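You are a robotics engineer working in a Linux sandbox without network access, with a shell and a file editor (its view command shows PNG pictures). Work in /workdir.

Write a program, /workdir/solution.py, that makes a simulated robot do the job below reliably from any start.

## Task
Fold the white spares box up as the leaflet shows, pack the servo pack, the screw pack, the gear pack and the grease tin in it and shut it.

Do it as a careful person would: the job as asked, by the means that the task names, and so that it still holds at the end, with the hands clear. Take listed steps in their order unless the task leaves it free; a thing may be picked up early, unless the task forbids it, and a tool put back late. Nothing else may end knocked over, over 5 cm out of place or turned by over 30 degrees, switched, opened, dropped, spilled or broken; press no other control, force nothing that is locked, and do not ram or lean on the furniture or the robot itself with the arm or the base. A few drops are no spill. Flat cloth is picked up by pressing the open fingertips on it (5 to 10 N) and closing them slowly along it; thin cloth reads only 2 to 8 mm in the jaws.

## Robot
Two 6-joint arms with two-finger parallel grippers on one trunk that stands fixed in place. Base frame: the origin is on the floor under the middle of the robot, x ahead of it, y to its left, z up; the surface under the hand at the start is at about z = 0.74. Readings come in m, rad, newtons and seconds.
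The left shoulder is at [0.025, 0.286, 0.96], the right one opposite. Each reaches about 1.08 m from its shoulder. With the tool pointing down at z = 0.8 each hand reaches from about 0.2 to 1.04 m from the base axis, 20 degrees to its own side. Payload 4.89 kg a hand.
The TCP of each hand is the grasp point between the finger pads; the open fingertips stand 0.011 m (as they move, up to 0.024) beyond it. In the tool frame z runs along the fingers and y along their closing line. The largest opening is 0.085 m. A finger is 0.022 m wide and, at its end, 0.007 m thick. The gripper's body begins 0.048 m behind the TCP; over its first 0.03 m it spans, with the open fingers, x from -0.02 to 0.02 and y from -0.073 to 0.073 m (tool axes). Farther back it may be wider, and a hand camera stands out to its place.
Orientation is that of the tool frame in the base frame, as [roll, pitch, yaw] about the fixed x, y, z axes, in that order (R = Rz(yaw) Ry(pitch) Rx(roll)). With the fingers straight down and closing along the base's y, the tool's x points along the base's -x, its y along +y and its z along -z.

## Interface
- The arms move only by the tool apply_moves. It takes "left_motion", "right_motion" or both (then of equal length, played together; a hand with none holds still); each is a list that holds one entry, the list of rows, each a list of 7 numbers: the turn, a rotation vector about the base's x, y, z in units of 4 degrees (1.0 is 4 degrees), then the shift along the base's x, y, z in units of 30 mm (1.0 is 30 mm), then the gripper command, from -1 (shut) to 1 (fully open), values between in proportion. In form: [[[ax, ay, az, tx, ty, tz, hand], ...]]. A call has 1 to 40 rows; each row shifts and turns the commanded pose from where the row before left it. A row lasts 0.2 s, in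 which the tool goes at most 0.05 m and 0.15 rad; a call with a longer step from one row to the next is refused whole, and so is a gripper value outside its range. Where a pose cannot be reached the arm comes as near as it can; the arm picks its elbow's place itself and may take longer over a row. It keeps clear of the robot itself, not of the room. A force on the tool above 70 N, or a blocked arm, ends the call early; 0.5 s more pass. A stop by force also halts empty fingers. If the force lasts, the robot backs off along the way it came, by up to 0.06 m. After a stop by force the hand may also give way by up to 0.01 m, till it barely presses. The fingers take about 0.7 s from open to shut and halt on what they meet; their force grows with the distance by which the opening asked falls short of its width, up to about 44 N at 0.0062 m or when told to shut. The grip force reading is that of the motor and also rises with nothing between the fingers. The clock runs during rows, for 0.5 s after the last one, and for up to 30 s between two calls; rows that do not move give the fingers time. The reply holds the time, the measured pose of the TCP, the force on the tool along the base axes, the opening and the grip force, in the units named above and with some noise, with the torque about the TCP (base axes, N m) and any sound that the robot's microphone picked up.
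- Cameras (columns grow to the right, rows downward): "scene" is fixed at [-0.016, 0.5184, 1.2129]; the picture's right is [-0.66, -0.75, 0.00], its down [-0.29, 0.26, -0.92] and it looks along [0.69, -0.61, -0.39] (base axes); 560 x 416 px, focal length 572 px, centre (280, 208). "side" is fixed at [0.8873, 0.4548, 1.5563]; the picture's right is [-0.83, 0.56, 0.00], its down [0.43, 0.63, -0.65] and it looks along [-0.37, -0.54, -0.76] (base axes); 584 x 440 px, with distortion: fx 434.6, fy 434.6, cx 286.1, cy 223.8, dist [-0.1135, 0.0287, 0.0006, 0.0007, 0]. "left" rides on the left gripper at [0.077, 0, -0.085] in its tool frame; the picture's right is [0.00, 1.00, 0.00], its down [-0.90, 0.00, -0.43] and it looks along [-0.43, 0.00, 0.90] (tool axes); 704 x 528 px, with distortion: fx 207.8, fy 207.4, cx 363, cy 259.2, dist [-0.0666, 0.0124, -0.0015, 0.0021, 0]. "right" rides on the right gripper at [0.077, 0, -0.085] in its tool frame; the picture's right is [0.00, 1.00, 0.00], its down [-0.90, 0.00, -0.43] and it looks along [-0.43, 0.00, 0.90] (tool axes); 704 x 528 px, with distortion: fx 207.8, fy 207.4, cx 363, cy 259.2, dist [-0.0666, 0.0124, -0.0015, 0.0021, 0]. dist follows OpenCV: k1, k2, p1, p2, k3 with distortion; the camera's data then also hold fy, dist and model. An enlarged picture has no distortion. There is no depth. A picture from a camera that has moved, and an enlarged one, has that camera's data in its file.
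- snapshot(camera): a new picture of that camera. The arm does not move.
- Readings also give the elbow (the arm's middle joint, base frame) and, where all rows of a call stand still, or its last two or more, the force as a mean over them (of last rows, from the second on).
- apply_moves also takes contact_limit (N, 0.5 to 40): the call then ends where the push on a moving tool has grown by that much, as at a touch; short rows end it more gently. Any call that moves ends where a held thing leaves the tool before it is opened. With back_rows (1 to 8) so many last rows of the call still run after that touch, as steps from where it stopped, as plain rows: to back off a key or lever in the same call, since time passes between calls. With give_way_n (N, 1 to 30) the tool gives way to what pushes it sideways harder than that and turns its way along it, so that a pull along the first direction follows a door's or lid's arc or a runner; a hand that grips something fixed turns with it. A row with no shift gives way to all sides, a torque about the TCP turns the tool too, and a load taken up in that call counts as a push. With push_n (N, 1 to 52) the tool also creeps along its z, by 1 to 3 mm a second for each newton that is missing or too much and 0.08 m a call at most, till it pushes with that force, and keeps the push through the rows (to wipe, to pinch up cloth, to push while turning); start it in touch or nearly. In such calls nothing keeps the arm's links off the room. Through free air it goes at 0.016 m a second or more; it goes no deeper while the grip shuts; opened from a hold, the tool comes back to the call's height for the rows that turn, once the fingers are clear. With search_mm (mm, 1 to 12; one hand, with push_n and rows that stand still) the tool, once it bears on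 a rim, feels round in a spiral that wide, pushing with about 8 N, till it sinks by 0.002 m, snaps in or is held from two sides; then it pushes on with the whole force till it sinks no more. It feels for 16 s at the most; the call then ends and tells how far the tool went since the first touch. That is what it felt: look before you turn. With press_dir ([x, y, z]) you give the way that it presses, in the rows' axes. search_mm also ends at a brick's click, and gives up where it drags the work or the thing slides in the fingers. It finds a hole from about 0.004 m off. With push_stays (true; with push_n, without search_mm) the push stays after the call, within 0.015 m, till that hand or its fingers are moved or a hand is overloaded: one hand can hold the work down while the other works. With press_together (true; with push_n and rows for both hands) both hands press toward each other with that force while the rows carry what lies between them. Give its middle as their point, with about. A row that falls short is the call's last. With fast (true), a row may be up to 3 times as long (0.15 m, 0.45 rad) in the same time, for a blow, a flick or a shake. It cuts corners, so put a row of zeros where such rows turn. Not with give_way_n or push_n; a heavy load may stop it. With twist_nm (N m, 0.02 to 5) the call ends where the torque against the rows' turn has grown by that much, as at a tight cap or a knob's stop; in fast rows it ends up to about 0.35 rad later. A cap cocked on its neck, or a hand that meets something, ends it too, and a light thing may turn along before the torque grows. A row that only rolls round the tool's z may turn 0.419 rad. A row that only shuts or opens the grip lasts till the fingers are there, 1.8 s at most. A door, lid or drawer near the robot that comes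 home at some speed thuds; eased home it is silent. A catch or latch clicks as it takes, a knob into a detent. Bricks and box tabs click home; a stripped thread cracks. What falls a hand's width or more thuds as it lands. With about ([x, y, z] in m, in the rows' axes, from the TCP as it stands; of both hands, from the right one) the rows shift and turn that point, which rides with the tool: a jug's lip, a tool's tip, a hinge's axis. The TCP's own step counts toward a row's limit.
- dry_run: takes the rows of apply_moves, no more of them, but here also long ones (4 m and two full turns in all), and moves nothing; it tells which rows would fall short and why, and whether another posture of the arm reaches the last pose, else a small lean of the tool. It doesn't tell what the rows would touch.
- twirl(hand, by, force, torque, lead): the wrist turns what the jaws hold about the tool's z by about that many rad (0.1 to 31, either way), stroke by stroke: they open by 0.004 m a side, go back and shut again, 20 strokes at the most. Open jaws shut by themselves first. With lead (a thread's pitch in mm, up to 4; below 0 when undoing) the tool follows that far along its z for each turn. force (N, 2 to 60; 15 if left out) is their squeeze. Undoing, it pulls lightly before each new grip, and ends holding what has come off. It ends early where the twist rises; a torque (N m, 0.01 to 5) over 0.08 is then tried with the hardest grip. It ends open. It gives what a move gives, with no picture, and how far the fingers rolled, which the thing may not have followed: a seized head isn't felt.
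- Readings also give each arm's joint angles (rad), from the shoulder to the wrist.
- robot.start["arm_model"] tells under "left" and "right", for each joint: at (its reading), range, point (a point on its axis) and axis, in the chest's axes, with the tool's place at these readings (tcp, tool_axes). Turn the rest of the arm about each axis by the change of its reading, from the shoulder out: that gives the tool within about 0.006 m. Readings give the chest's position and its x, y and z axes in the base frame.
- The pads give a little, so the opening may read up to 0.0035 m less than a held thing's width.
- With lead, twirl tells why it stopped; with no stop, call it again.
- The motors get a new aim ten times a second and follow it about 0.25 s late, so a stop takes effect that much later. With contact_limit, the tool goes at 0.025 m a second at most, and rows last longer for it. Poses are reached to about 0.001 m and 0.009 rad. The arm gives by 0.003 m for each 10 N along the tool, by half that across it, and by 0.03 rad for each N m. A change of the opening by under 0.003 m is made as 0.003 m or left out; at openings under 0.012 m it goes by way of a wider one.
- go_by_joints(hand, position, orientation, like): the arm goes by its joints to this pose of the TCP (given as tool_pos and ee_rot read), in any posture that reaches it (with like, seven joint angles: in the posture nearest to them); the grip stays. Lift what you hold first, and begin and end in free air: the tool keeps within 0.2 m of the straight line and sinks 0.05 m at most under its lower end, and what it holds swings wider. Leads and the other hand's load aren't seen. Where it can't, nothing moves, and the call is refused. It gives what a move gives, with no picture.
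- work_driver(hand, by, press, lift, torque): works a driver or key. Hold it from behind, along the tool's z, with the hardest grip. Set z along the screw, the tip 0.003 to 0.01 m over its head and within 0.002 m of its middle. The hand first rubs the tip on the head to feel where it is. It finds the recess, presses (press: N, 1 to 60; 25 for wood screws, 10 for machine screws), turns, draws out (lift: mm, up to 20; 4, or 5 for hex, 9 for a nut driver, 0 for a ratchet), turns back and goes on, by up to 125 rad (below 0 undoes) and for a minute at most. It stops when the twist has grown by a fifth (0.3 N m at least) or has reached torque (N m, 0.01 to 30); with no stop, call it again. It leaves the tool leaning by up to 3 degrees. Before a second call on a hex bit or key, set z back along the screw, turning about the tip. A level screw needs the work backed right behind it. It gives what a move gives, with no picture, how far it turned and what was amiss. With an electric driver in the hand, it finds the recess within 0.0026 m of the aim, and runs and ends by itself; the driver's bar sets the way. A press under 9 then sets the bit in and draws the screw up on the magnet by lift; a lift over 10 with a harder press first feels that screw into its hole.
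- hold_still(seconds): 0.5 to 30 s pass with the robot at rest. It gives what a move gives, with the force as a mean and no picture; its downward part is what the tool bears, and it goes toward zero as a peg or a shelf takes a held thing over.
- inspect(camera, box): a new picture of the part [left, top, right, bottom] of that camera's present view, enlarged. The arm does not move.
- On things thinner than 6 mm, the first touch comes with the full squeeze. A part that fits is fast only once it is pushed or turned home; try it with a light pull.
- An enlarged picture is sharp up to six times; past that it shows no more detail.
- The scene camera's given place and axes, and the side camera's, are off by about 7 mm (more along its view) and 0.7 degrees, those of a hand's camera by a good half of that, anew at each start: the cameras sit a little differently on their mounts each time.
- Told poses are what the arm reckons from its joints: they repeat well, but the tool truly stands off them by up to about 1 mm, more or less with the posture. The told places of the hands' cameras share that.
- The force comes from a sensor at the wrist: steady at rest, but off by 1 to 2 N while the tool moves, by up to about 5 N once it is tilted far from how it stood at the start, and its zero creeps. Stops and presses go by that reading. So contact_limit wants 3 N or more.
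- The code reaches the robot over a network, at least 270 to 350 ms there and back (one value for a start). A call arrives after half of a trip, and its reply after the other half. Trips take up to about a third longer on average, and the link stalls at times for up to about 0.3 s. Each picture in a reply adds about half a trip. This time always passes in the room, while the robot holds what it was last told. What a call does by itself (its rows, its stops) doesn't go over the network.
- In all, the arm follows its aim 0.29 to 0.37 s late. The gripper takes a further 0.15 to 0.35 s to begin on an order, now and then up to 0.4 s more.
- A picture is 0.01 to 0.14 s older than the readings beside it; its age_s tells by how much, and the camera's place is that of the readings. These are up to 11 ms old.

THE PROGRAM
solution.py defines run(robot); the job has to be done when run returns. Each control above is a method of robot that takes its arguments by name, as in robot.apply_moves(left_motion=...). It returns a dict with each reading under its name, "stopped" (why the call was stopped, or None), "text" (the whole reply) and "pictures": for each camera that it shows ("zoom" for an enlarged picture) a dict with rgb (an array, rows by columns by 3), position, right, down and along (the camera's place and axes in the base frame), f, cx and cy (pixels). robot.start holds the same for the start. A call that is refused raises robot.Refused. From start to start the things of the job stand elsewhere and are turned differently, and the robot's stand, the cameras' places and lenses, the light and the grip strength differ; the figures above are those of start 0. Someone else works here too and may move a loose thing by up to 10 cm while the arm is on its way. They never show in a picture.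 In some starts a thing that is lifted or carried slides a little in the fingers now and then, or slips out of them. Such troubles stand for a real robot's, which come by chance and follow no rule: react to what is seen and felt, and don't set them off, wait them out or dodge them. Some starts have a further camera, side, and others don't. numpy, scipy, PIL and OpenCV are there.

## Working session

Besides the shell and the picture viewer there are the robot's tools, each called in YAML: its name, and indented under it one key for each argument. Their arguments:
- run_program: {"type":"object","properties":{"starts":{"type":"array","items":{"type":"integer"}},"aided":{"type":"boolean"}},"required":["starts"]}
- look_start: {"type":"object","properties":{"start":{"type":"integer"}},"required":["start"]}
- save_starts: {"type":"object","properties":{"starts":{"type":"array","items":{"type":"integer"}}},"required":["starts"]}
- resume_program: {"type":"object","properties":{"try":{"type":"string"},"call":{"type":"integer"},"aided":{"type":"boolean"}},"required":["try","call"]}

Start 0 reads:
time_s: 0.0
left_tool_pos: [0.5379, 0.157, 1.0566]
left_ee_rot: [3.142, 0.0, 3.142]
left_force: [0.0, 0.0, 0.0]
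left_torque: [0.0, 0.0, 0.0]
left_finger_gap: 0.0851
left_finger_force: 0.2
left_joint angles: [0.257, 0.108, 0.0, 1.677, 1.785, 1.571, 0.257]
left_elbow: [0.1029, 0.4021, 1.382]
right_tool_pos: [0.6026, -0.3511, 0.9878]
right_ee_rot: [-3.14, -0.001, -3.14]
right_force: [0.0, 0.0, 0.0]
right_torque: [0.0, 0.0, 0.0]
right_finger_gap: 0.0851
right_finger_force: 0.0
right_joint angles: [-0.12, 0.161, 0.0, 1.801, 1.962, 1.573, -0.122]
right_elbow: [0.1292, -0.4208, 1.3791]
chest position: [0.0001, -0.0, 0.96]
chest axes: [[1.0, 0.0004, 0.0], [-0.0004, 1.0, 0.0], [0.0, 0.0, 1.0]]
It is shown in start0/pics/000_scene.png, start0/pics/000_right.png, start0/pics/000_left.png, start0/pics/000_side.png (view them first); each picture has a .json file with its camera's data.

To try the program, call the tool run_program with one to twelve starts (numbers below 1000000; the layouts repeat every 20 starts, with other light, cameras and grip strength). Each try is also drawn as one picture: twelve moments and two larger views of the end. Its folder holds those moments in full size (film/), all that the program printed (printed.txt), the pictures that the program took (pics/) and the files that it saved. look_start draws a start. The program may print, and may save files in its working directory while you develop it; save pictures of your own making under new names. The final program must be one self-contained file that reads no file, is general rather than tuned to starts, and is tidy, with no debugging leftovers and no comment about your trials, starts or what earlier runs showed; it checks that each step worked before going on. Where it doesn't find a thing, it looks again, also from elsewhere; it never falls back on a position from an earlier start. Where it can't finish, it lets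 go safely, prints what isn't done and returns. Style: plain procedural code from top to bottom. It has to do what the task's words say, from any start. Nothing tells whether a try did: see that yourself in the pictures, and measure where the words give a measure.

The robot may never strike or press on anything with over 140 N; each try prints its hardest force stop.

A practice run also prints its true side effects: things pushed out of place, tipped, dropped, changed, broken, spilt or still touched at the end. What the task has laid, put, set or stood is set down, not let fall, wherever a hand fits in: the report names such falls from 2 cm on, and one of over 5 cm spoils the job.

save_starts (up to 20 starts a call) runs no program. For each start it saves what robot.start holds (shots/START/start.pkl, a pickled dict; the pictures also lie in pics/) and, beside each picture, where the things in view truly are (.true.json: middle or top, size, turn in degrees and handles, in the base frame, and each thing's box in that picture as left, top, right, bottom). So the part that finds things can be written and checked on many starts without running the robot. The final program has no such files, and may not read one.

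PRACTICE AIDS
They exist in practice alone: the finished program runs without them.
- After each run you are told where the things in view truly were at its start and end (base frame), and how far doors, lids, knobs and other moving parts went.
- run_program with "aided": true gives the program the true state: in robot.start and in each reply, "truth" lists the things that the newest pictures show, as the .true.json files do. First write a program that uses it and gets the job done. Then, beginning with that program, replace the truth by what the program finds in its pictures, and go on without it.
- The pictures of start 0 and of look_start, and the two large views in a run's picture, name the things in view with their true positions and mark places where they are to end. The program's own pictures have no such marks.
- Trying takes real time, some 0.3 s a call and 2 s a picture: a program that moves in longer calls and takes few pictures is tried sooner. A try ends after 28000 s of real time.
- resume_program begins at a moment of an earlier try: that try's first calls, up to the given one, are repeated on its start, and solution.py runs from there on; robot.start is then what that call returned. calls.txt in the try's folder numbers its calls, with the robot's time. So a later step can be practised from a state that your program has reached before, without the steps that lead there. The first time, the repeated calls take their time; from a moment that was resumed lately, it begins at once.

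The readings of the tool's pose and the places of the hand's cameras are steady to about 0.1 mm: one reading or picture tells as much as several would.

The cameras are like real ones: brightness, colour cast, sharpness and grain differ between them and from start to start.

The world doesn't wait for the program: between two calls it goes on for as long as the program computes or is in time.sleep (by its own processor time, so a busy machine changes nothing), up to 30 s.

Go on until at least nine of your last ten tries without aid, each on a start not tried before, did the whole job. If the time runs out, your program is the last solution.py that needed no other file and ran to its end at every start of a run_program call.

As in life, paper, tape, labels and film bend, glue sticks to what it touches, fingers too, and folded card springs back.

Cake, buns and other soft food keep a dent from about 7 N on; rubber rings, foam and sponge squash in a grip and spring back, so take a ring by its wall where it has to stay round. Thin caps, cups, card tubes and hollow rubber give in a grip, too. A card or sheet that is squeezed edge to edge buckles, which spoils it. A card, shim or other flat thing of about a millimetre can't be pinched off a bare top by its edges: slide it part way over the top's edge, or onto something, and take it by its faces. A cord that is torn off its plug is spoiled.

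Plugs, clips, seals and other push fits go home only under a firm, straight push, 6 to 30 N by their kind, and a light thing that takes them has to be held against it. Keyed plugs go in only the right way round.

```bash
cd /workdir; ls -laR . | head -60; cat start0/pics/*.json | head -150
```

```text
.:
total 16
drwxr-xr-x  4 agent agent 4096 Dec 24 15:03 .
drwxr-xr-x 22 root  root  4096 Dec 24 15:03 ..
drwxr-xr-x  2 agent agent 4096 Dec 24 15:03 pics
drwxr-xr-x  3 agent agent 4096 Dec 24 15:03 start0

./pics:
total 8
drwxr-xr-x 2 agent agent 4096 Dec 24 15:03 .
drwxr-xr-x 4 agent agent 4096 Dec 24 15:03 ..

./start0:
total 12
drwxr-xr-x 3 agent agent 4096 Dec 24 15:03 .
drwxr-xr-x 4 agent agent 4096 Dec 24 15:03 ..
drwxr-xr-x 2 agent agent 4096 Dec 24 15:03 pics

./start0/pics:
total 1828
drwxr-xr-x 2 agent agent   4096 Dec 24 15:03 .
drwxr-xr-x 3 agent agent   4096 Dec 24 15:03 ..
-rw-r--r-- 1 agent agent    269 Jan  1  1970 000_left.json
-rw-r--r-- 1 agent agent 527065 Jan  1  1970 000_left.png
-rw-r--r-- 1 agent agent    276 Jan  1  1970 000_right.json
-rw-r--r-- 1 agent agent 530839 Jan  1  1970 000_right.png
-rw-r--r-- 1 agent agent    198 Jan  1  1970 000_scene.json
-rw-r--r-- 1 agent agent 399552 Jan  1  1970 000_scene.png
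-rw-r--r-- 1 agent agent    274 Jan  1  1970 000_side.json
-rw-r--r-- 1 agent agent 381578 Jan  1  1970 000_side.png
{"position": [0.4618, 0.1568, 1.1415], "right": [-0.0007, 1.0, 0.0011], "down": [0.9033, 0.0, 0.429], "along": [0.429, 0.0013, -0.9033], "f": 207.8, "cx": 363.0, "cy": 259.2, "fy": 207.4, "dist": [-0.0666, 0.0124, -0.0015, 0.0021, 0], "model": "radial", "age_s": 0.022}{"position": [0.5263, -0.3516, 1.0712], "right": [-0.001, 1.0, -0.0017], "down": [0.9037, 0.0016, 0.4282], "along": [0.4282, -0.0011, -0.9037], "f": 207.8, "cx": 363.0, "cy": 259.2, "fy": 207.4, "dist": [-0.0666, 0.0124, -0.0015, 0.0021, 0], "model": "radial", "age_s": 0.039}{"position": [-0.016, 0.5184, 1.2129], "right": [-0.6633, -0.7484, 0.0], "down": [-0.2916, 0.2584, -0.921], "along": [0.6892, -0.6109, -0.3896], "f": 571.5, "cx": 280.0, "cy": 208.0, "age_s": 0.043}{"position": [0.8873, 0.4548, 1.5563], "right": [-0.8265, 0.563, 0.0], "down": [0.4261, 0.6256, -0.6534], "along": [-0.3679, -0.5401, -0.757], "f": 434.6, "cx": 286.1, "cy": 223.8, "fy": 434.6, "dist": [-0.1135, 0.0287, 0.0006, 0.0007, 0], "model": "radial", "age_s": 0.063}
```

View /workdir/start0/pics/000_scene.png

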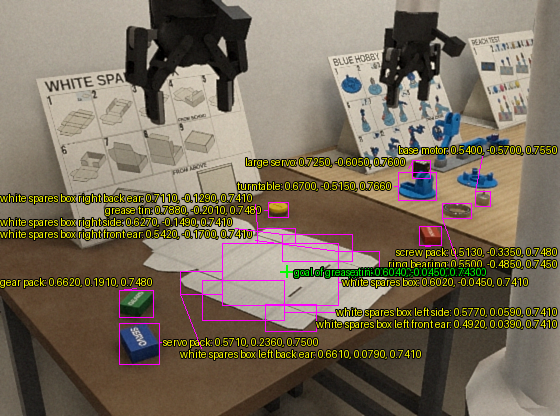

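View /workdir/start0/pics/000_right.png

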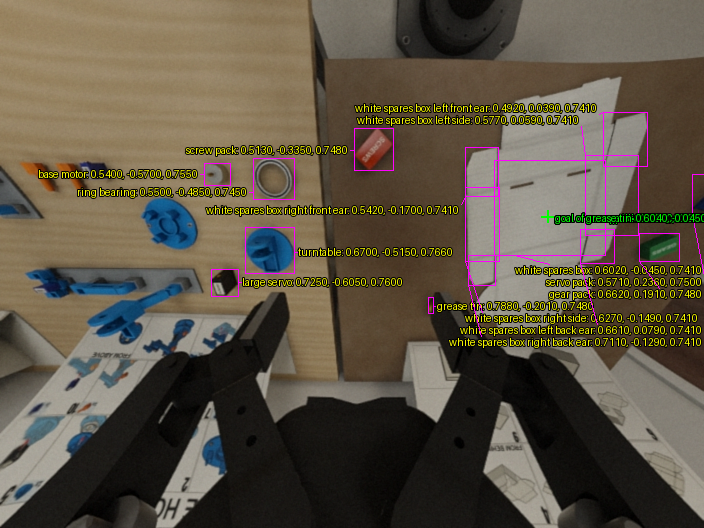

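View /workdir/start0/pics/000_left.png

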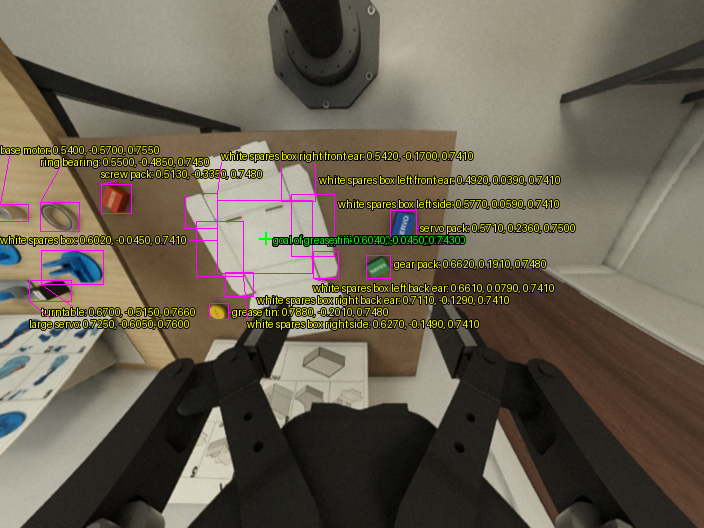

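View /workdir/start0/pics/000_side.png

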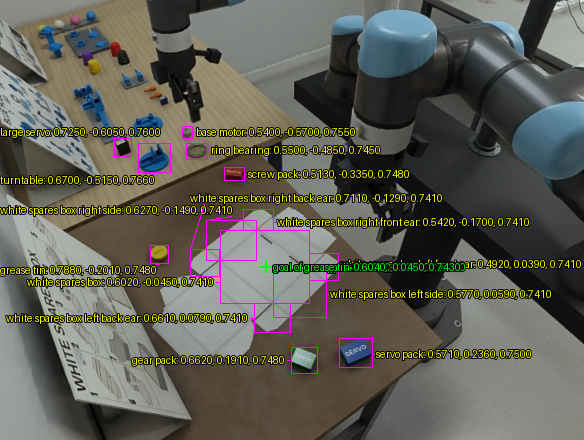

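save_starts:
  starts: [0,1,2,3,4,5,6,7,8,9,10,11,12,13,14,15,16,17,18,19]

```text
shots/0: start.pkl, pics/000_scene.true.json, pics/000_right.true.json, pics/000_left.true.json, pics/000_side.true.json
shots/1: start.pkl, pics/000_scene.true.json, pics/000_right.true.json, pics/000_left.true.json, pics/000_side.true.json
shots/2: start.pkl, pics/000_scene.true.json, pics/000_right.true.json, pics/000_left.true.json, pics/000_side.true.json
shots/3: start.pkl, pics/000_scene.true.json, pics/000_right.true.json, pics/000_left.true.json, pics/000_side.true.json
shots/4: start.pkl, pics/000_scene.true.json, pics/000_right.true.json, pics/000_left.true.json, pics/000_side.true.json
shots/5: start.pkl, pics/000_scene.true.json, pics/000_right.true.json, pics/000_left.true.json, pics/000_side.true.json
shots/6: start.pkl, pics/000_scene.true.json, pics/000_right.true.json, pics/000_left.true.json, pics/000_side.true.json
shots/7: start.pkl, pics/000_scene.true.json, pics/000_right.true.json, pics/000_left.true.json, pics/000_side.true.json
shots/8: start.pkl, pics/000_scene.true.json, pics/000_right.true.json, pics/000_left.true.json, pics/000_side.true.json
shots/9: start.pkl, pics/000_scene.true.json, pics/000_right.true.json, pics/000_left.true.json, pics/000_side.true.json
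shots/10: start.pkl, pics/000_scene.true.json, pics/000_right.true.json, pics/000_left.true.json, pics/000_side.true.json
shots/11: start.pkl, pics/000_scene.true.json, pics/000_right.true.json, pics/000_left.true.json, pics/000_side.true.json
shots/12: start.pkl, pics/000_scene.true.json, pics/000_right.true.json, pics/000_left.true.json, pics/000_side.true.json
shots/13: start.pkl, pics/000_scene.true.json, pics/000_right.true.json, pics/000_left.true.json, pics/000_side.true.json
shots/14: start.pkl, pics/000_scene.true.json, pics/000_right.true.json, pics/000_left.true.json, pics/000_side.true.json
shots/15: start.pkl, pics/000_scene.true.json, pics/000_right.true.json, pics/000_left.true.json, pics/000_side.true.json
shots/16: start.pkl, pics/000_scene.true.json, pics/000_right.true.json, pics/000_left.true.json, pics/000_side.true.json
shots/17: start.pkl, pics/000_scene.true.json, pics/000_right.true.json, pics/000_left.true.json, pics/000_side.true.json
shots/18: start.pkl, pics/000_scene.true.json, pics/000_right.true.json, pics/000_left.true.json, pics/000_side.true.json
shots/19: start.pkl, pics/000_scene.true.json, pics/000_right.true.json, pics/000_left.true.json, pics/000_side.true.json
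```

```bash
cd /workdir; ls shots shots/0 shots/0/pics; cat shots/0/pics/*left*.true.json; nproc; free -g; python3 -c "import cv2, scipy, numpy; print(cv2.__version__, scipy.__version__, numpy.__version__)"; pip list 2>/dev/null
```

```text
shots:
0
1
10
11
12
13
14
15
16
17
18
19
2
3
4
5
6
7
8
9

shots/0:
pics
start.pkl

shots/0/pics:
000_left.json
000_left.png
000_left.true.json
000_right.json
000_right.png
000_right.true.json
000_scene.json
000_scene.png
000_scene.true.json
000_side.json
000_side.png
000_side.true.json
{"time_s": 0.0, "things": [{"name": "white spares box", "centre": [0.602, -0.045, 0.741], "size": [0.163, 0.123, 0.003], "yaw": -77.0, "tilt": 0, "foot_top_z": [0.74, 0.743], "box": [217, 200, 312, 273]}, {"name": "servo pack", "centre": [0.571, 0.236, 0.75], "size": [0.052, 0.036, 0.02], "yaw": 169.0, "tilt": 0, "foot_top_z": [0.74, 0.76], "box": [390, 210, 416, 241]}, {"name": "white spares box inside", "top": [0.604, -0.045, 0.743], "size": [0.136, 0.086], "yaw": -77.0}, {"name": "screw pack", "centre": [0.513, -0.335, 0.748], "size": [0.046, 0.03, 0.017], "yaw": -43.0, "tilt": 0, "foot_top_z": [0.74, 0.757], "box": [101, 184, 131, 213]}, {"name": "gear pack", "centre": [0.662, 0.191, 0.748], "size": [0.042, 0.032, 0.017], "yaw": -58.0, "tilt": 0, "foot_top_z": [0.74, 0.757], "box": [366, 255, 390, 278]}, {"name": "grease tin", "centre": [0.788, -0.201, 0.748], "size": [0.039, 0.039, 0.017], "yaw": -176.0, "tilt": 0, "foot_top_z": [0.74, 0.757], "box": [209, 303, 228, 319]}, {"name": "ring bearing", "centre": [0.55, -0.485, 0.745], "size": [0.058, 0.058, 0.01], "yaw": -90.0, "tilt": 0, "foot_top_z": [0.74, 0.75], "box": [40, 202, 79, 231]}, {"name": "turntable", "centre": [0.67, -0.515, 0.766], "size": [0.084, 0.084, 0.052], "yaw": -90.0, "tilt": 0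, "foot_top_z": [0.74, 0.792], "box": [41, 250, 103, 284]}, {"name": "white spares box right front ear", "centre": [0.542, -0.17, 0.741], "handles": [[0.519, -0.171, 0.741]], "moves": "turns", "axis": [-0.23, 0.97, 0.0], "pivot": [0.57, -0.163, 0.741], "now": -0.0, "shut_open": [90.0, 0.0], "box": [185, 193, 217, 228]}, {"name": "white spares box right side", "centre": [0.627, -0.149, 0.741], "moves": "turns", "axis": [-0.97, -0.23, 0.0], "pivot": [0.621, -0.124, 0.741], "now": -0.0, "shut_open": [90.0, 0.0], "box": [196, 221, 243, 276]}, {"name": "base motor", "centre": [0.54, -0.57, 0.755], "size": [0.028, 0.028, 0.03], "yaw": -90.0, "tilt": 0, "foot_top_z": [0.74, 0.77], "box": [-9, 204, 28, 221]}, {"name": "white spares box left side", "centre": [0.577, 0.059, 0.741], "moves": "turns", "axis": [0.97, 0.23, 0.0], "pivot": [0.583, 0.034, 0.741], "now": -0.0, "shut_open": [90.0, 0.0], "box": [291, 194, 334, 256]}, {"name": "white spares box left front ear", "centre": [0.492, 0.039, 0.741], "handles": [[0.472, 0.023, 0.741]], "moves": "turns", "axis": [-0.23, 0.97, 0.0], "pivot": [0.52, 0.046, 0.741], "now": -0.0, "shut_open": [90.0, 0.0], "box": [281, 163, 315, 201]}, {"name": "white spares box left back ear", "centre": [0.661, 0.079, 0.741], "handles": [[0.685, 0.074, 0.741]], "moves": "turns", "axis": [0.23, -0.97, 0.0], "pivot": [0.633, 0.073, 0.741], "now": 0.0, "shut_open": [90.0, 0.0], "box": [313, 251, 338, 278]}, {"name": "white spares box right back ear", "centre": [0.711, -0.129, 0.741], "handles": [[0.732, -0.12, 0.741]], "moves": "turns", "axis": [0.23, -0.97, 0.0], "pivot": [0.684, -0.136, 0.741], "now": 0.0, "shut_open": [90.0, 0.0], "box": [225, 272, 253, 296]}, {"name": "large servo", "centre": [0.725, -0.605, 0.76], "size": [0.02, 0.034, 0.04], "yaw": -90.0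, "tilt": 0, "foot_top_z": [0.74, 0.78], "box": [29, 280, 71, 301]}]}2
               total        used        free      shared  buff/cache   available
Mem:               3           0           3           0           0           3
Swap:              0           0           0
4.12.0 1.16.1 2.3.5
```

```bash
cd /workdir; cat > peek.py <<'E'
import pickle, json, glob, numpy as np
s=pickle.load(open('shots/0/start.pkl','rb'))
for k,v in s.items():
    if k=='pictures':
        for c,p in v.items(): print(c,{a:(b if a!='rgb' else b.shape) for a,b in p.items()})
    else: print(k,v)
for i in range(20):
    T={}
    for f in glob.glob(f'shots/{i}/pics/*.true.json'):
        for t in json.load(open(f))['things']: T[t['name']]=t
    s=pickle.load(open(f'shots/{i}/start.pkl','rb'))
    print(i, list(s['pictures']), s['left_tool_pos'], s['right_tool_pos'], s['chest position'] if 'chest position' in s else '')
    for n in ['white spares box','white spares box inside','servo pack','screw pack','gear pack','grease tin']:
        t=T.get(n)
        if t: print('    ',n,t.get('centre',t.get('top')),t['size'],t['yaw'])
    print('    others',[n for n in T if 'white spares' not in n and 'pack' not in n and 'tin' not in n])
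    print('    box parts',[n[17:] for n in T if 'white spares' in n])
E
python3 peek.py
```

```text
stopped None
text time_s: 0.0
left_tool_pos: [0.5379, 0.157, 1.0566]
left_ee_rot: [3.142, 0.0, 3.142]
left_force: [0.0, 0.0, 0.0]
left_torque: [0.0, 0.0, 0.0]
left_finger_gap: 0.0851
left_finger_force: 0.2
left_joint angles: [0.257, 0.108, 0.0, 1.677, 1.785, 1.571, 0.257]
left_elbow: [0.1029, 0.4021, 1.382]
right_tool_pos: [0.6026, -0.3511, 0.9878]
right_ee_rot: [-3.14, -0.001, -3.14]
right_force: [0.0, 0.0, 0.0]
right_torque: [0.0, 0.0, 0.0]
right_finger_gap: 0.0851
right_finger_force: 0.0
right_joint angles: [-0.12, 0.161, 0.0, 1.801, 1.962, 1.573, -0.122]
right_elbow: [0.1292, -0.4208, 1.3791]
chest position: [0.0001, -0.0, 0.96]
chest axes: [[1.0, 0.0004, 0.0], [-0.0004, 1.0, 0.0], [0.0, 0.0, 1.0]]
time_s 0.0
left_tool_pos [0.5379, 0.157, 1.0566]
left_ee_rot [3.142, 0.0, 3.142]
left_force [0.0, 0.0, 0.0]
left_torque [0.0, 0.0, 0.0]
left_finger_gap 0.0851
left_finger_force 0.2
left_joint angles [0.257, 0.108, 0.0, 1.677, 1.785, 1.571, 0.257]
left_elbow [0.1029, 0.4021, 1.382]
right_tool_pos [0.6026, -0.3511, 0.9878]
right_ee_rot [-3.14, -0.001, -3.14]
right_force [0.0, 0.0, 0.0]
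right_torque [0.0, 0.0, 0.0]
right_finger_gap 0.0851
right_finger_force 0.0
right_joint angles [-0.12, 0.161, 0.0, 1.801, 1.962, 1.573, -0.122]
right_elbow [0.1292, -0.4208, 1.3791]
chest position [0.0001, -0.0, 0.96]
chest axes [[1.0, 0.0004, 0.0], [-0.0004, 1.0, 0.0], [0.0, 0.0, 1.0]]
scene {'position': array([-0.016 ,  0.5184,  1.2129]), 'right': array([-0.6633, -0.7484,  0.    ]), 'down': array([-0.2916,  0.2584, -0.921 ]), 'along': array([ 0.6892, -0.6109, -0.3896]), 'f': 571.5, 'cx': 280.0, 'cy': 208.0, 'age_s': 0.043, 'rgb': (416, 560, 3)}
right {'position': array([ 0.5263, -0.3516,  1.0712]), 'right': array([-0.001 ,  1.    , -0.0017]), 'down': array([0.9037, 0.0016, 0.4282]), 'along': array([ 0.4282, -0.0011, -0.9037]), 'f': 207.8, 'cx': 363.0, 'cy': 259.2, 'fy': 207.4, 'dist': array([-0.0666,  0.0124, -0.0015,  0.0021,  0.    ]), 'model': 'radial', 'age_s': 0.039, 'rgb': (528, 704, 3)}
left {'position': array([0.4618, 0.1568, 1.1415]), 'right': array([-7.0e-04,  1.0e+00,  1.1e-03]), 'down': array([0.9033, 0.    , 0.429 ]), 'along': array([ 0.429 ,  0.0013, -0.9033]), 'f': 207.8, 'cx': 363.0, 'cy': 259.2, 'fy': 207.4, 'dist': array([-0.0666,  0.0124, -0.0015,  0.0021,  0.    ]), 'model': 'radial', 'age_s': 0.022, 'rgb': (528, 704, 3)}
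side {'position': array([0.8873, 0.4548, 1.5563]), 'right': array([-0.8265,  0.563 ,  0.    ]), 'down': array([ 0.4261,  0.6256, -0.6534]), 'along': array([-0.3679, -0.5401, -0.757 ]), 'f': 434.6, 'cx': 286.1, 'cy': 223.8, 'fy': 434.6, 'dist': array([-0.1135,  0.0287,  0.0006,  0.0007,  0.    ]), 'model': 'radial', 'age_s': 0.063, 'rgb': (440, 584, 3)}
arm_model {'left': {'at': [0.25569, 0.10891, 0.0, 1.67691, 1.78512, 1.57132, 0.25569], 'range': [[-2.96706, 2.96706], [-1.65806, 1.95477], [0.0, 0.0], [0.03491, 2.86234], [-1.15192, 4.76475], [-2.96706, 2.96706], [-3.05433, 3.05433]], 'point': [[0.06, 0.42, 0.0], [0.0251, 0.2865, 0.0], [0.0251, 0.2865, 0.0], [0.1029, 0.4015, 0.4225], [0.4734, 0.3047, 0.3388], [0.4413, 0.1818, 0.3388], [0.538, 0.1566, 0.2387]], 'axis': [[0.0, 0.0, -1.0], [0.253, 0.9675, 0.0], [0.0, 0.0, 0.0], [0.253, 0.9675, 0.0], [-0.253, -0.9675, 0.0], [0.9675, -0.253, -0.0008], [0.0006, -0.0007, 1.0]], 'slides': [False, False, False, False, False, False, False], 'tcp': [0.5379, 0.1567, 0.0967], 'tool_axes': [[-1.0, 0.0, 0.0006], [0.0, 1.0, 0.0007], [-0.0006, 0.0007, -1.0]]}, 'right': {'at': [-0.12095, 0.16127, 0.0, 1.80101, 1.96105, 1.57289, -0.12165], 'range': [[-2.96706, 2.96706], [-1.65806, 1.95477], [0.0, 0.0], [0.03491, 2.86234], [-1.15192, 4.76475], [-2.96706, 2.96706], [-3.05433, 3.05433]], 'point': [[0.06, -0.42, 0.0], [0.0767, -0.283, 0.0], [0.0767, -0.283, 0.0], [0.1286, -0.4213, 0.4195], [0.4883, -0.465, 0.27], [0.5036, -0.339, 0.27], [0.6028, -0.3512, 0.1698]], 'axis': [[0.0, 0.0, 1.0], [0.1207, 0.9927, 0.0], [0.0, 0.0, 0.0], [0.1207, 0.9927, 0.0], [-0.1207, -0.9927, 0.0], [-0.9927, 0.1207, 0.0011], [-0.0013, -0.0019, -1.0]], 'slides': [False, False, False, False, False, False, False], 'tcp': [0.6026, -0.3515, 0.0278], 'tool_axes': [[-1.0, -0.0006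, 0.0013], [-0.0006, 1.0, -0.0019], [-0.0013, -0.0019, -1.0]]}}
0 ['scene', 'right', 'left', 'side'] [0.5379, 0.157, 1.0566] [0.6026, -0.3511, 0.9878] [0.0001, -0.0, 0.96]
     white spares box [0.602, -0.045, 0.741] [0.163, 0.123, 0.003] -77.0
     white spares box inside [0.604, -0.045, 0.743] [0.136, 0.086] -77.0
     servo pack [0.571, 0.236, 0.75] [0.052, 0.036, 0.02] 169.0
     screw pack [0.513, -0.335, 0.748] [0.046, 0.03, 0.017] -43.0
     gear pack [0.662, 0.191, 0.748] [0.042, 0.032, 0.017] -58.0
     grease tin [0.788, -0.201, 0.748] [0.039, 0.039, 0.017] -176.0
    others ['ring bearing', 'turntable', 'base motor', 'large servo']
    box parts ['', 'inside', 'right front ear', 'right side', 'left side', 'left front ear', 'left back ear', 'right back ear']
1 ['scene', 'right', 'left', 'side'] [0.6695, 0.389, 1.0084] [0.5489, -0.113, 1.0657] [-0.0, 0.0001, 0.9601]
     white spares box [0.705, 0.225, 0.741] [0.163, 0.123, 0.003] 162.0
     white spares box inside [0.705, 0.223, 0.743] [0.136, 0.086] 162.0
     servo pack [0.541, 0.298, 0.75] [0.052, 0.036, 0.02] -171.0
     screw pack [0.453, -0.213, 0.748] [0.046, 0.03, 0.017] -62.0
     gear pack [0.473, 0.199, 0.748] [0.042, 0.032, 0.017] 27.0
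     grease tin [0.539, -0.136, 0.748] [0.039, 0.039, 0.017] -41.0
    others []
    box parts ['', 'inside', 'right front ear', 'inner wall', 'wall top', 'front wall', 'right side', 'left front ear', 'lid flap', 'right back ear', 'left side', 'back wall']
2 ['scene', 'right', 'left', 'side'] [0.6356, 0.3945, 1.0073] [0.5896, -0.223, 1.0725] [-0.0001, 0.0002, 0.96]
     white spares box [0.547, 0.099, 0.741] [0.163, 0.123, 0.003] -55.0
     white spares box inside [0.549, 0.1, 0.743] [0.136, 0.086] -55.0
     servo pack [0.691, 0.345, 0.75] [0.052, 0.036, 0.02] 39.0
     screw pack [0.48, -0.17, 0.748] [0.046, 0.03, 0.017] 67.0
     gear pack [0.419, 0.258, 0.748] [0.042, 0.032, 0.017] -31.0
     grease tin [0.656, -0.195, 0.748] [0.039, 0.039, 0.017] 96.0
    others ['turntable', 'ring bearing', 'box leaflet']
    box parts ['', 'inside', 'left lid wing', 'left back ear', 'lid flap', 'lid', 'back wall', 'left side', 'right front ear']
3 ['scene', 'right', 'left', 'side'] [0.602, 0.1482, 1.0748] [0.6228, -0.3486, 1.0458] [0.0001, 0.0001, 0.9598]
     white spares box [0.588, -0.056, 0.741] [0.163, 0.123, 0.003] -117.0
     white spares box inside [0.59, -0.057, 0.743] [0.136, 0.086] -117.0
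     servo pack [0.754, 0.147, 0.75] [0.052, 0.036, 0.02] -164.0
     screw pack [0.535, -0.331, 0.748] [0.046, 0.03, 0.017] 112.0
     gear pack [0.563, 0.272, 0.748] [0.042, 0.032, 0.017] 88.0
     grease tin [0.564, -0.264, 0.748] [0.039, 0.039, 0.017] 177.0
    others ['ring bearing', 'turntable', 'base motor']
    box parts ['', 'inside', 'right lid wing', 'right back ear', 'left front ear', 'left side', 'right side', 'left back ear', 'front wall']
4 ['scene', 'right', 'left', 'side'] [0.5276, 0.3107, 0.9951] [0.5442, -0.1346, 1.0303] [-0.0001, -0.0, 0.96]
     white spares box [0.596, 0.05, 0.741] [0.163, 0.123, 0.003] -87.0
     white spares box inside [0.598, 0.05, 0.743] [0.136, 0.086] -87.0
     servo pack [0.601, 0.328, 0.75] [0.052, 0.036, 0.02] -13.0
     screw pack [0.611, -0.168, 0.748] [0.046, 0.03, 0.017] -135.0
     gear pack [0.594, 0.233, 0.748] [0.042, 0.032, 0.017] -25.0
     grease tin [0.792, -0.189, 0.748] [0.039, 0.039, 0.017] -159.0
    others []
    box parts ['', 'inside', 'left front ear', 'right front ear', 'left side', 'right side', 'left back ear', 'right back ear', 'front wall', 'wall top', 'inner wall', 'back wall']
5 ['scene', 'right', 'left', 'side'] [0.6327, 0.2719, 1.0652] [0.6435, -0.1408, 1.0438] [-0.0001, 0.0002, 0.9602]
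     white spares box [0.66, 0.072, 0.741] [0.163, 0.123, 0.003] -72.0
     white spares box inside [0.662, 0.072, 0.743] [0.136, 0.086] -72.0
     servo pack [0.683, 0.345, 0.75] [0.052, 0.036, 0.02] 20.0
     screw pack [0.572, -0.14, 0.748] [0.046, 0.03, 0.017] -67.0
     gear pack [0.51, 0.227, 0.748] [0.042, 0.032, 0.017] 13.0
     grease tin [0.744, -0.197, 0.748] [0.039, 0.039, 0.017] -71.0
    others []
    box parts ['', 'inside', 'right front ear', 'right side', 'left side', 'left back ear', 'right back ear', 'left front ear', 'front wall', 'wall top', 'inner wall', 'left lid wing']
6 ['scene', 'right', 'left', 'side'] [0.5023, 0.2493, 1.0589] [0.6838, -0.1669, 0.9945] [0.0, 0.0001, 0.9601]
     white spares box [0.518, 0.015, 0.741] [0.163, 0.123, 0.003] -84.0
     white spares box inside [0.52, 0.016, 0.743] [0.136, 0.086] -84.0
     servo pack [0.478, 0.298, 0.75] [0.052, 0.036, 0.02] -94.0
     screw pack [0.461, -0.191, 0.748] [0.046, 0.03, 0.017] -69.0
     gear pack [0.756, 0.278, 0.748] [0.042, 0.032, 0.017] 91.0
     grease tin [0.619, -0.185, 0.748] [0.039, 0.039, 0.017] -33.0
    others ['box leaflet']
    box parts ['', 'inside', 'right lid wing', 'right back ear', 'right side', 'lid', 'back wall', 'lid flap', 'left side', 'left back ear', 'right front ear']
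7 ['scene', 'right', 'left', 'side'] [0.6197, 0.2064, 1.0287] [0.5831, -0.2756, 1.0034] [-0.0, -0.0, 0.9602]
     white spares box [0.566, -0.079, 0.741] [0.163, 0.123, 0.003] -111.0
     white spares box inside [0.567, -0.08, 0.743] [0.136, 0.086] -111.0
     servo pack [0.617, 0.159, 0.75] [0.052, 0.036, 0.02] 99.0
     screw pack [0.497, -0.27, 0.748] [0.046, 0.03, 0.017] 113.0
     gear pack [0.517, 0.126, 0.748] [0.042, 0.032, 0.017] -24.0
     grease tin [0.595, -0.279, 0.748] [0.039, 0.039, 0.017] 96.0
    others ['ring bearing', 'turntable']
    box parts ['', 'inside', 'right back ear', 'right side', 'right lid wing', 'back wall', 'right front ear', 'lid', 'left front ear', 'left side']
8 ['scene', 'right', 'left', 'side'] [0.6235, 0.3844, 1.0779] [0.5833, -0.1632, 0.9846] [-0.0001, -0.0001, 0.9599]
     white spares box [0.578, 0.034, 0.741] [0.163, 0.123, 0.003] -57.0
     white spares box inside [0.579, 0.035, 0.743] [0.136, 0.086] -57.0
     servo pack [0.531, 0.259, 0.75] [0.052, 0.036, 0.02] -169.0
     screw pack [0.502, -0.236, 0.748] [0.046, 0.03, 0.017] -50.0
     gear pack [0.701, 0.315, 0.748] [0.042, 0.032, 0.017] 55.0
     grease tin [0.418, -0.159, 0.748] [0.039, 0.039, 0.017] -2.0
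    others ['ring bearing', 'turntable']
    box parts ['', 'inside', 'right front ear', 'right side', 'wall top', 'front wall', 'inner wall', 'right back ear', 'back wall', 'left front ear']
9 ['scene', 'right', 'left', 'side'] [0.594, 0.2315, 1.0336] [0.6559, -0.4359, 0.9729] [0.0, 0.0, 0.9602]
     white spares box [0.561, -0.042, 0.741] [0.163, 0.123, 0.003] -76.0
     white spares box inside [0.562, -0.042, 0.743] [0.136, 0.086] -76.0
     servo pack [0.404, 0.194, 0.75] [0.052, 0.036, 0.02] 105.0
     screw pack [0.419, -0.263, 0.748] [0.046, 0.03, 0.017] -115.0
     gear pack [0.562, 0.16, 0.748] [0.042, 0.032, 0.017] -43.0
     grease tin [0.413, -0.344, 0.748] [0.039, 0.039, 0.017] 119.0
    others ['turntable', 'large servo', 'ring bearing', 'base motor', 'hobby arm leaflet']
    box parts ['', 'inside', 'left back ear', 'left lid wing', 'left side', 'right side', 'left front ear']
10 ['scene', 'right', 'left', 'side'] [0.6762, 0.3246, 1.068] [0.6167, -0.2554, 1.0425] [0.0001, -0.0002, 0.9599]
     white spares box [0.631, -0.005, 0.741] [0.163, 0.123, 0.003] -80.0
     white spares box inside [0.633, -0.005, 0.743] [0.136, 0.086] -80.0
     servo pack [0.577, 0.193, 0.75] [0.052, 0.036, 0.02] -156.0
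     screw pack [0.559, -0.298, 0.748] [0.046, 0.03, 0.017] -46.0
     gear pack [0.662, 0.198, 0.748] [0.042, 0.032, 0.017] 17.0
     grease tin [0.714, -0.187, 0.748] [0.039, 0.039, 0.017] 173.0
    others ['ring bearing', 'turntable', 'base motor']
    box parts ['', 'inside', 'right front ear', 'right side', 'right back ear', 'front wall', 'left back ear', 'wall top', 'inner wall']
11 ['scene', 'right', 'left', 'side'] [0.5748, 0.2791, 1.0379] [0.5212, -0.2069, 1.0751] [-0.0, 0.0001, 0.9599]
     white spares box [0.584, -0.014, 0.741] [0.163, 0.123, 0.003] 121.0
     white spares box inside [0.583, -0.015, 0.743] [0.136, 0.086] 121.0
     servo pack [0.561, 0.268, 0.75] [0.052, 0.036, 0.02] -46.0
     screw pack [0.747, -0.224, 0.748] [0.046, 0.03, 0.017] -37.0
     gear pack [0.786, 0.215, 0.748] [0.042, 0.032, 0.017] -106.0
     grease tin [0.641, -0.219, 0.748] [0.039, 0.039, 0.017] -144.0
    others []
    box parts ['', 'inside', 'left lid wing', 'right front ear', 'left back ear', 'lid', 'right side', 'back wall', 'left side', 'lid flap', 'inner wall', 'wall top']
12 ['scene', 'right', 'left', 'side'] [0.607, 0.2009, 1.0657] [0.5636, -0.2165, 0.9863] [-0.0001, 0.0002, 0.9598]
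     white spares box [0.565, -0.032, 0.741] [0.163, 0.123, 0.003] -62.0
     white spares box inside [0.567, -0.031, 0.743] [0.136, 0.086] -62.0
     servo pack [0.353, 0.095, 0.75] [0.052, 0.036, 0.02] 30.0
     screw pack [0.938, -0.072, 0.748] [0.046, 0.03, 0.017] 132.0
     gear pack [0.604, 0.177, 0.748] [0.042, 0.032, 0.017] -83.0
     grease tin [0.677, -0.278, 0.748] [0.039, 0.039, 0.017] 51.0
    others ['box leaflet']
    box parts ['', 'inside', 'right front ear', 'right side', 'front wall', 'wall top', 'inner wall', 'right back ear', 'left lid wing', 'left back ear', 'back wall']
13 ['scene', 'right', 'left', 'side'] [0.5524, 0.2869, 1.0124] [0.6551, -0.2636, 1.061] [-0.0001, 0.0, 0.96]
     white spares box [0.594, -0.001, 0.741] [0.163, 0.123, 0.003] -74.0
     white spares box inside [0.596, 0.0, 0.743] [0.136, 0.086] -74.0
     servo pack [0.587, 0.229, 0.75] [0.052, 0.036, 0.02] -20.0
     screw pack [0.496, -0.22, 0.748] [0.046, 0.03, 0.017] 167.0
     gear pack [0.77, 0.228, 0.748] [0.042, 0.032, 0.017] -52.0
     grease tin [0.619, -0.229, 0.748] [0.039, 0.039, 0.017] -100.0
    others ['turntable', 'ring bearing']
    box parts ['', 'inside', 'left side', 'left back ear', 'left front ear', 'left lid wing', 'right side', 'right front ear', 'right back ear', 'back wall']
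14 ['scene', 'right', 'left', 'side'] [0.61, 0.2015, 1.0774] [0.5616, -0.2491, 1.0118] [0.0, -0.0, 0.9599]
     white spares box [0.522, -0.01, 0.741] [0.163, 0.123, 0.003] -100.0
     white spares box inside [0.524, -0.01, 0.743] [0.136, 0.086] -100.0
     servo pack [0.729, 0.175, 0.75] [0.052, 0.036, 0.02] -23.0
     screw pack [0.396, -0.177, 0.748] [0.046, 0.03, 0.017] -82.0
     gear pack [0.625, 0.203, 0.748] [0.042, 0.032, 0.017] 49.0
     grease tin [0.613, -0.224, 0.748] [0.039, 0.039, 0.017] 167.0
    others ['ring bearing', 'turntable']
    box parts ['', 'inside', 'right back ear', 'right side', 'right lid wing', 'right front ear', 'back wall', 'left back ear', 'left side', 'lid']
15 ['scene', 'right', 'left', 'side'] [0.6746, 0.3519, 1.0248] [0.5754, -0.2857, 1.0574] [-0.0, -0.0001, 0.9601]
     white spares box [0.622, -0.037, 0.741] [0.163, 0.123, 0.003] -58.0
     white spares box inside [0.623, -0.036, 0.743] [0.136, 0.086] -58.0
     servo pack [0.447, 0.124, 0.75] [0.052, 0.036, 0.02] 81.0
     screw pack [0.82, -0.202, 0.748] [0.046, 0.03, 0.017] -120.0
     gear pack [0.64, 0.171, 0.748] [0.042, 0.032, 0.017] 144.0
     grease tin [0.899, -0.06, 0.748] [0.039, 0.039, 0.017] -143.0
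    others ['box leaflet']
    box parts ['', 'inside', 'right front ear', 'left lid wing', 'right side', 'inner wall', 'wall top', 'front wall', 'left back ear', 'lid flap', 'right back ear']
16 ['scene', 'right', 'left', 'side'] [0.723, 0.2674, 0.9896] [0.5392, -0.1526, 1.014] [-0.0, 0.0002, 0.9598]
     white spares box [0.573, 0.023, 0.741] [0.163, 0.123, 0.003] -58.0
     white spares box inside [0.575, 0.024, 0.743] [0.136, 0.086] -58.0
     servo pack [0.714, 0.28, 0.75] [0.052, 0.036, 0.02] 173.0
     screw pack [0.686, -0.258, 0.748] [0.046, 0.03, 0.017] -156.0
     gear pack [0.507, 0.199, 0.748] [0.042, 0.032, 0.017] -90.0
     grease tin [0.662, -0.158, 0.748] [0.039, 0.039, 0.017] -166.0
    others []
    box parts ['', 'inside', 'left lid wing', 'right front ear', 'lid flap', 'lid', 'right side', 'left back ear', 'wall top', 'inner wall', 'front wall', 'back wall']
17 ['scene', 'right', 'left', 'side'] [0.6678, 0.3502, 1.0433] [0.541, -0.1463, 1.0525] [0.0001, 0.0001, 0.9599]
     white spares box [0.547, 0.05, 0.741] [0.163, 0.123, 0.003] 108.0
     white spares box inside [0.545, 0.049, 0.743] [0.136, 0.086] 108.0
     servo pack [0.505, 0.248, 0.75] [0.052, 0.036, 0.02] 60.0
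     screw pack [0.651, -0.144, 0.748] [0.046, 0.03, 0.017] -128.0
     gear pack [0.578, 0.292, 0.748] [0.042, 0.032, 0.017] 38.0
     grease tin [0.576, -0.151, 0.748] [0.039, 0.039, 0.017] -173.0
    others []
    box parts ['', 'inside', 'left back ear', 'left side', 'left lid wing', 'right front ear', 'left front ear', 'back wall', 'lid', 'right side', 'front wall', 'inner wall']
18 ['scene', 'right', 'left', 'side'] [0.6372, 0.3858, 1.0004] [0.6568, -0.1489, 1.0341] [-0.0001, -0.0, 0.9599]
     white spares box [0.619, 0.141, 0.741] [0.163, 0.123, 0.003] -100.0
     white spares box inside [0.621, 0.141, 0.743] [0.136, 0.086] -100.0
     servo pack [0.464, 0.41, 0.75] [0.052, 0.036, 0.02] 139.0
     screw pack [0.738, -0.116, 0.748] [0.046, 0.03, 0.017] -19.0
     gear pack [0.816, 0.286, 0.748] [0.042, 0.032, 0.017] -117.0
     grease tin [0.5, -0.013, 0.748] [0.039, 0.039, 0.017] -112.0
    others ['turntable', 'ring bearing']
    box parts ['', 'inside', 'left side', 'left front ear', 'left back ear', 'right back ear', 'right side', 'right lid wing', 'left lid wing', 'front wall']
19 ['scene', 'right', 'left', 'side'] [0.5431, 0.296, 1.0373] [0.5424, -0.141, 1.0106] [0.0001, 0.0001, 0.96]
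     white spares box [0.569, 0.09, 0.741] [0.163, 0.123, 0.003] -74.0
     white spares box inside [0.57, 0.091, 0.743] [0.136, 0.086] -74.0
     servo pack [0.503, 0.323, 0.75] [0.052, 0.036, 0.02] 28.0
     screw pack [0.571, -0.236, 0.748] [0.046, 0.03, 0.017] -15.0
     gear pack [0.481, 0.243, 0.748] [0.042, 0.032, 0.017] 15.0
     grease tin [0.753, -0.1, 0.748] [0.039, 0.039, 0.017] -72.0
    others []
    box parts ['', 'inside', 'right front ear', 'right side', 'left side', 'left back ear', 'left front ear', 'right back ear', 'front wall', 'left lid wing', 'wall top', 'inner wall']
```

```bash
cd /workdir; cat > mont.py <<'E'
import pickle, numpy as np, cv2
ims=[];ims2=[]
for i in range(20):
    s=pickle.load(open(f'shots/{i}/start.pkl','rb'))
    im=cv2.resize(s['pictures']['scene']['rgb'][:,:,::-1],(400,300),interpolation=cv2.INTER_AREA).copy()
    cv2.putText(im,str(i),(5,25),0,1,(0,0,255),2); ims.append(im)
    im=cv2.resize(s['pictures']['left']['rgb'][:,:,::-1],(400,300),interpolation=cv2.INTER_AREA).copy()
    cv2.putText(im,str(i),(5,25),0,1,(0,0,255),2); ims2.append(im)
cv2.imwrite('m_scene.png',np.vstack([np.hstack(ims[i*4:i*4+4]) for i in range(5)]))
cv2.imwrite('m_left.png',np.vstack([np.hstack(ims2[i*4:i*4+4]) for i in range(5)]))
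E
python3 mont.py
```

```text
(no output)
```

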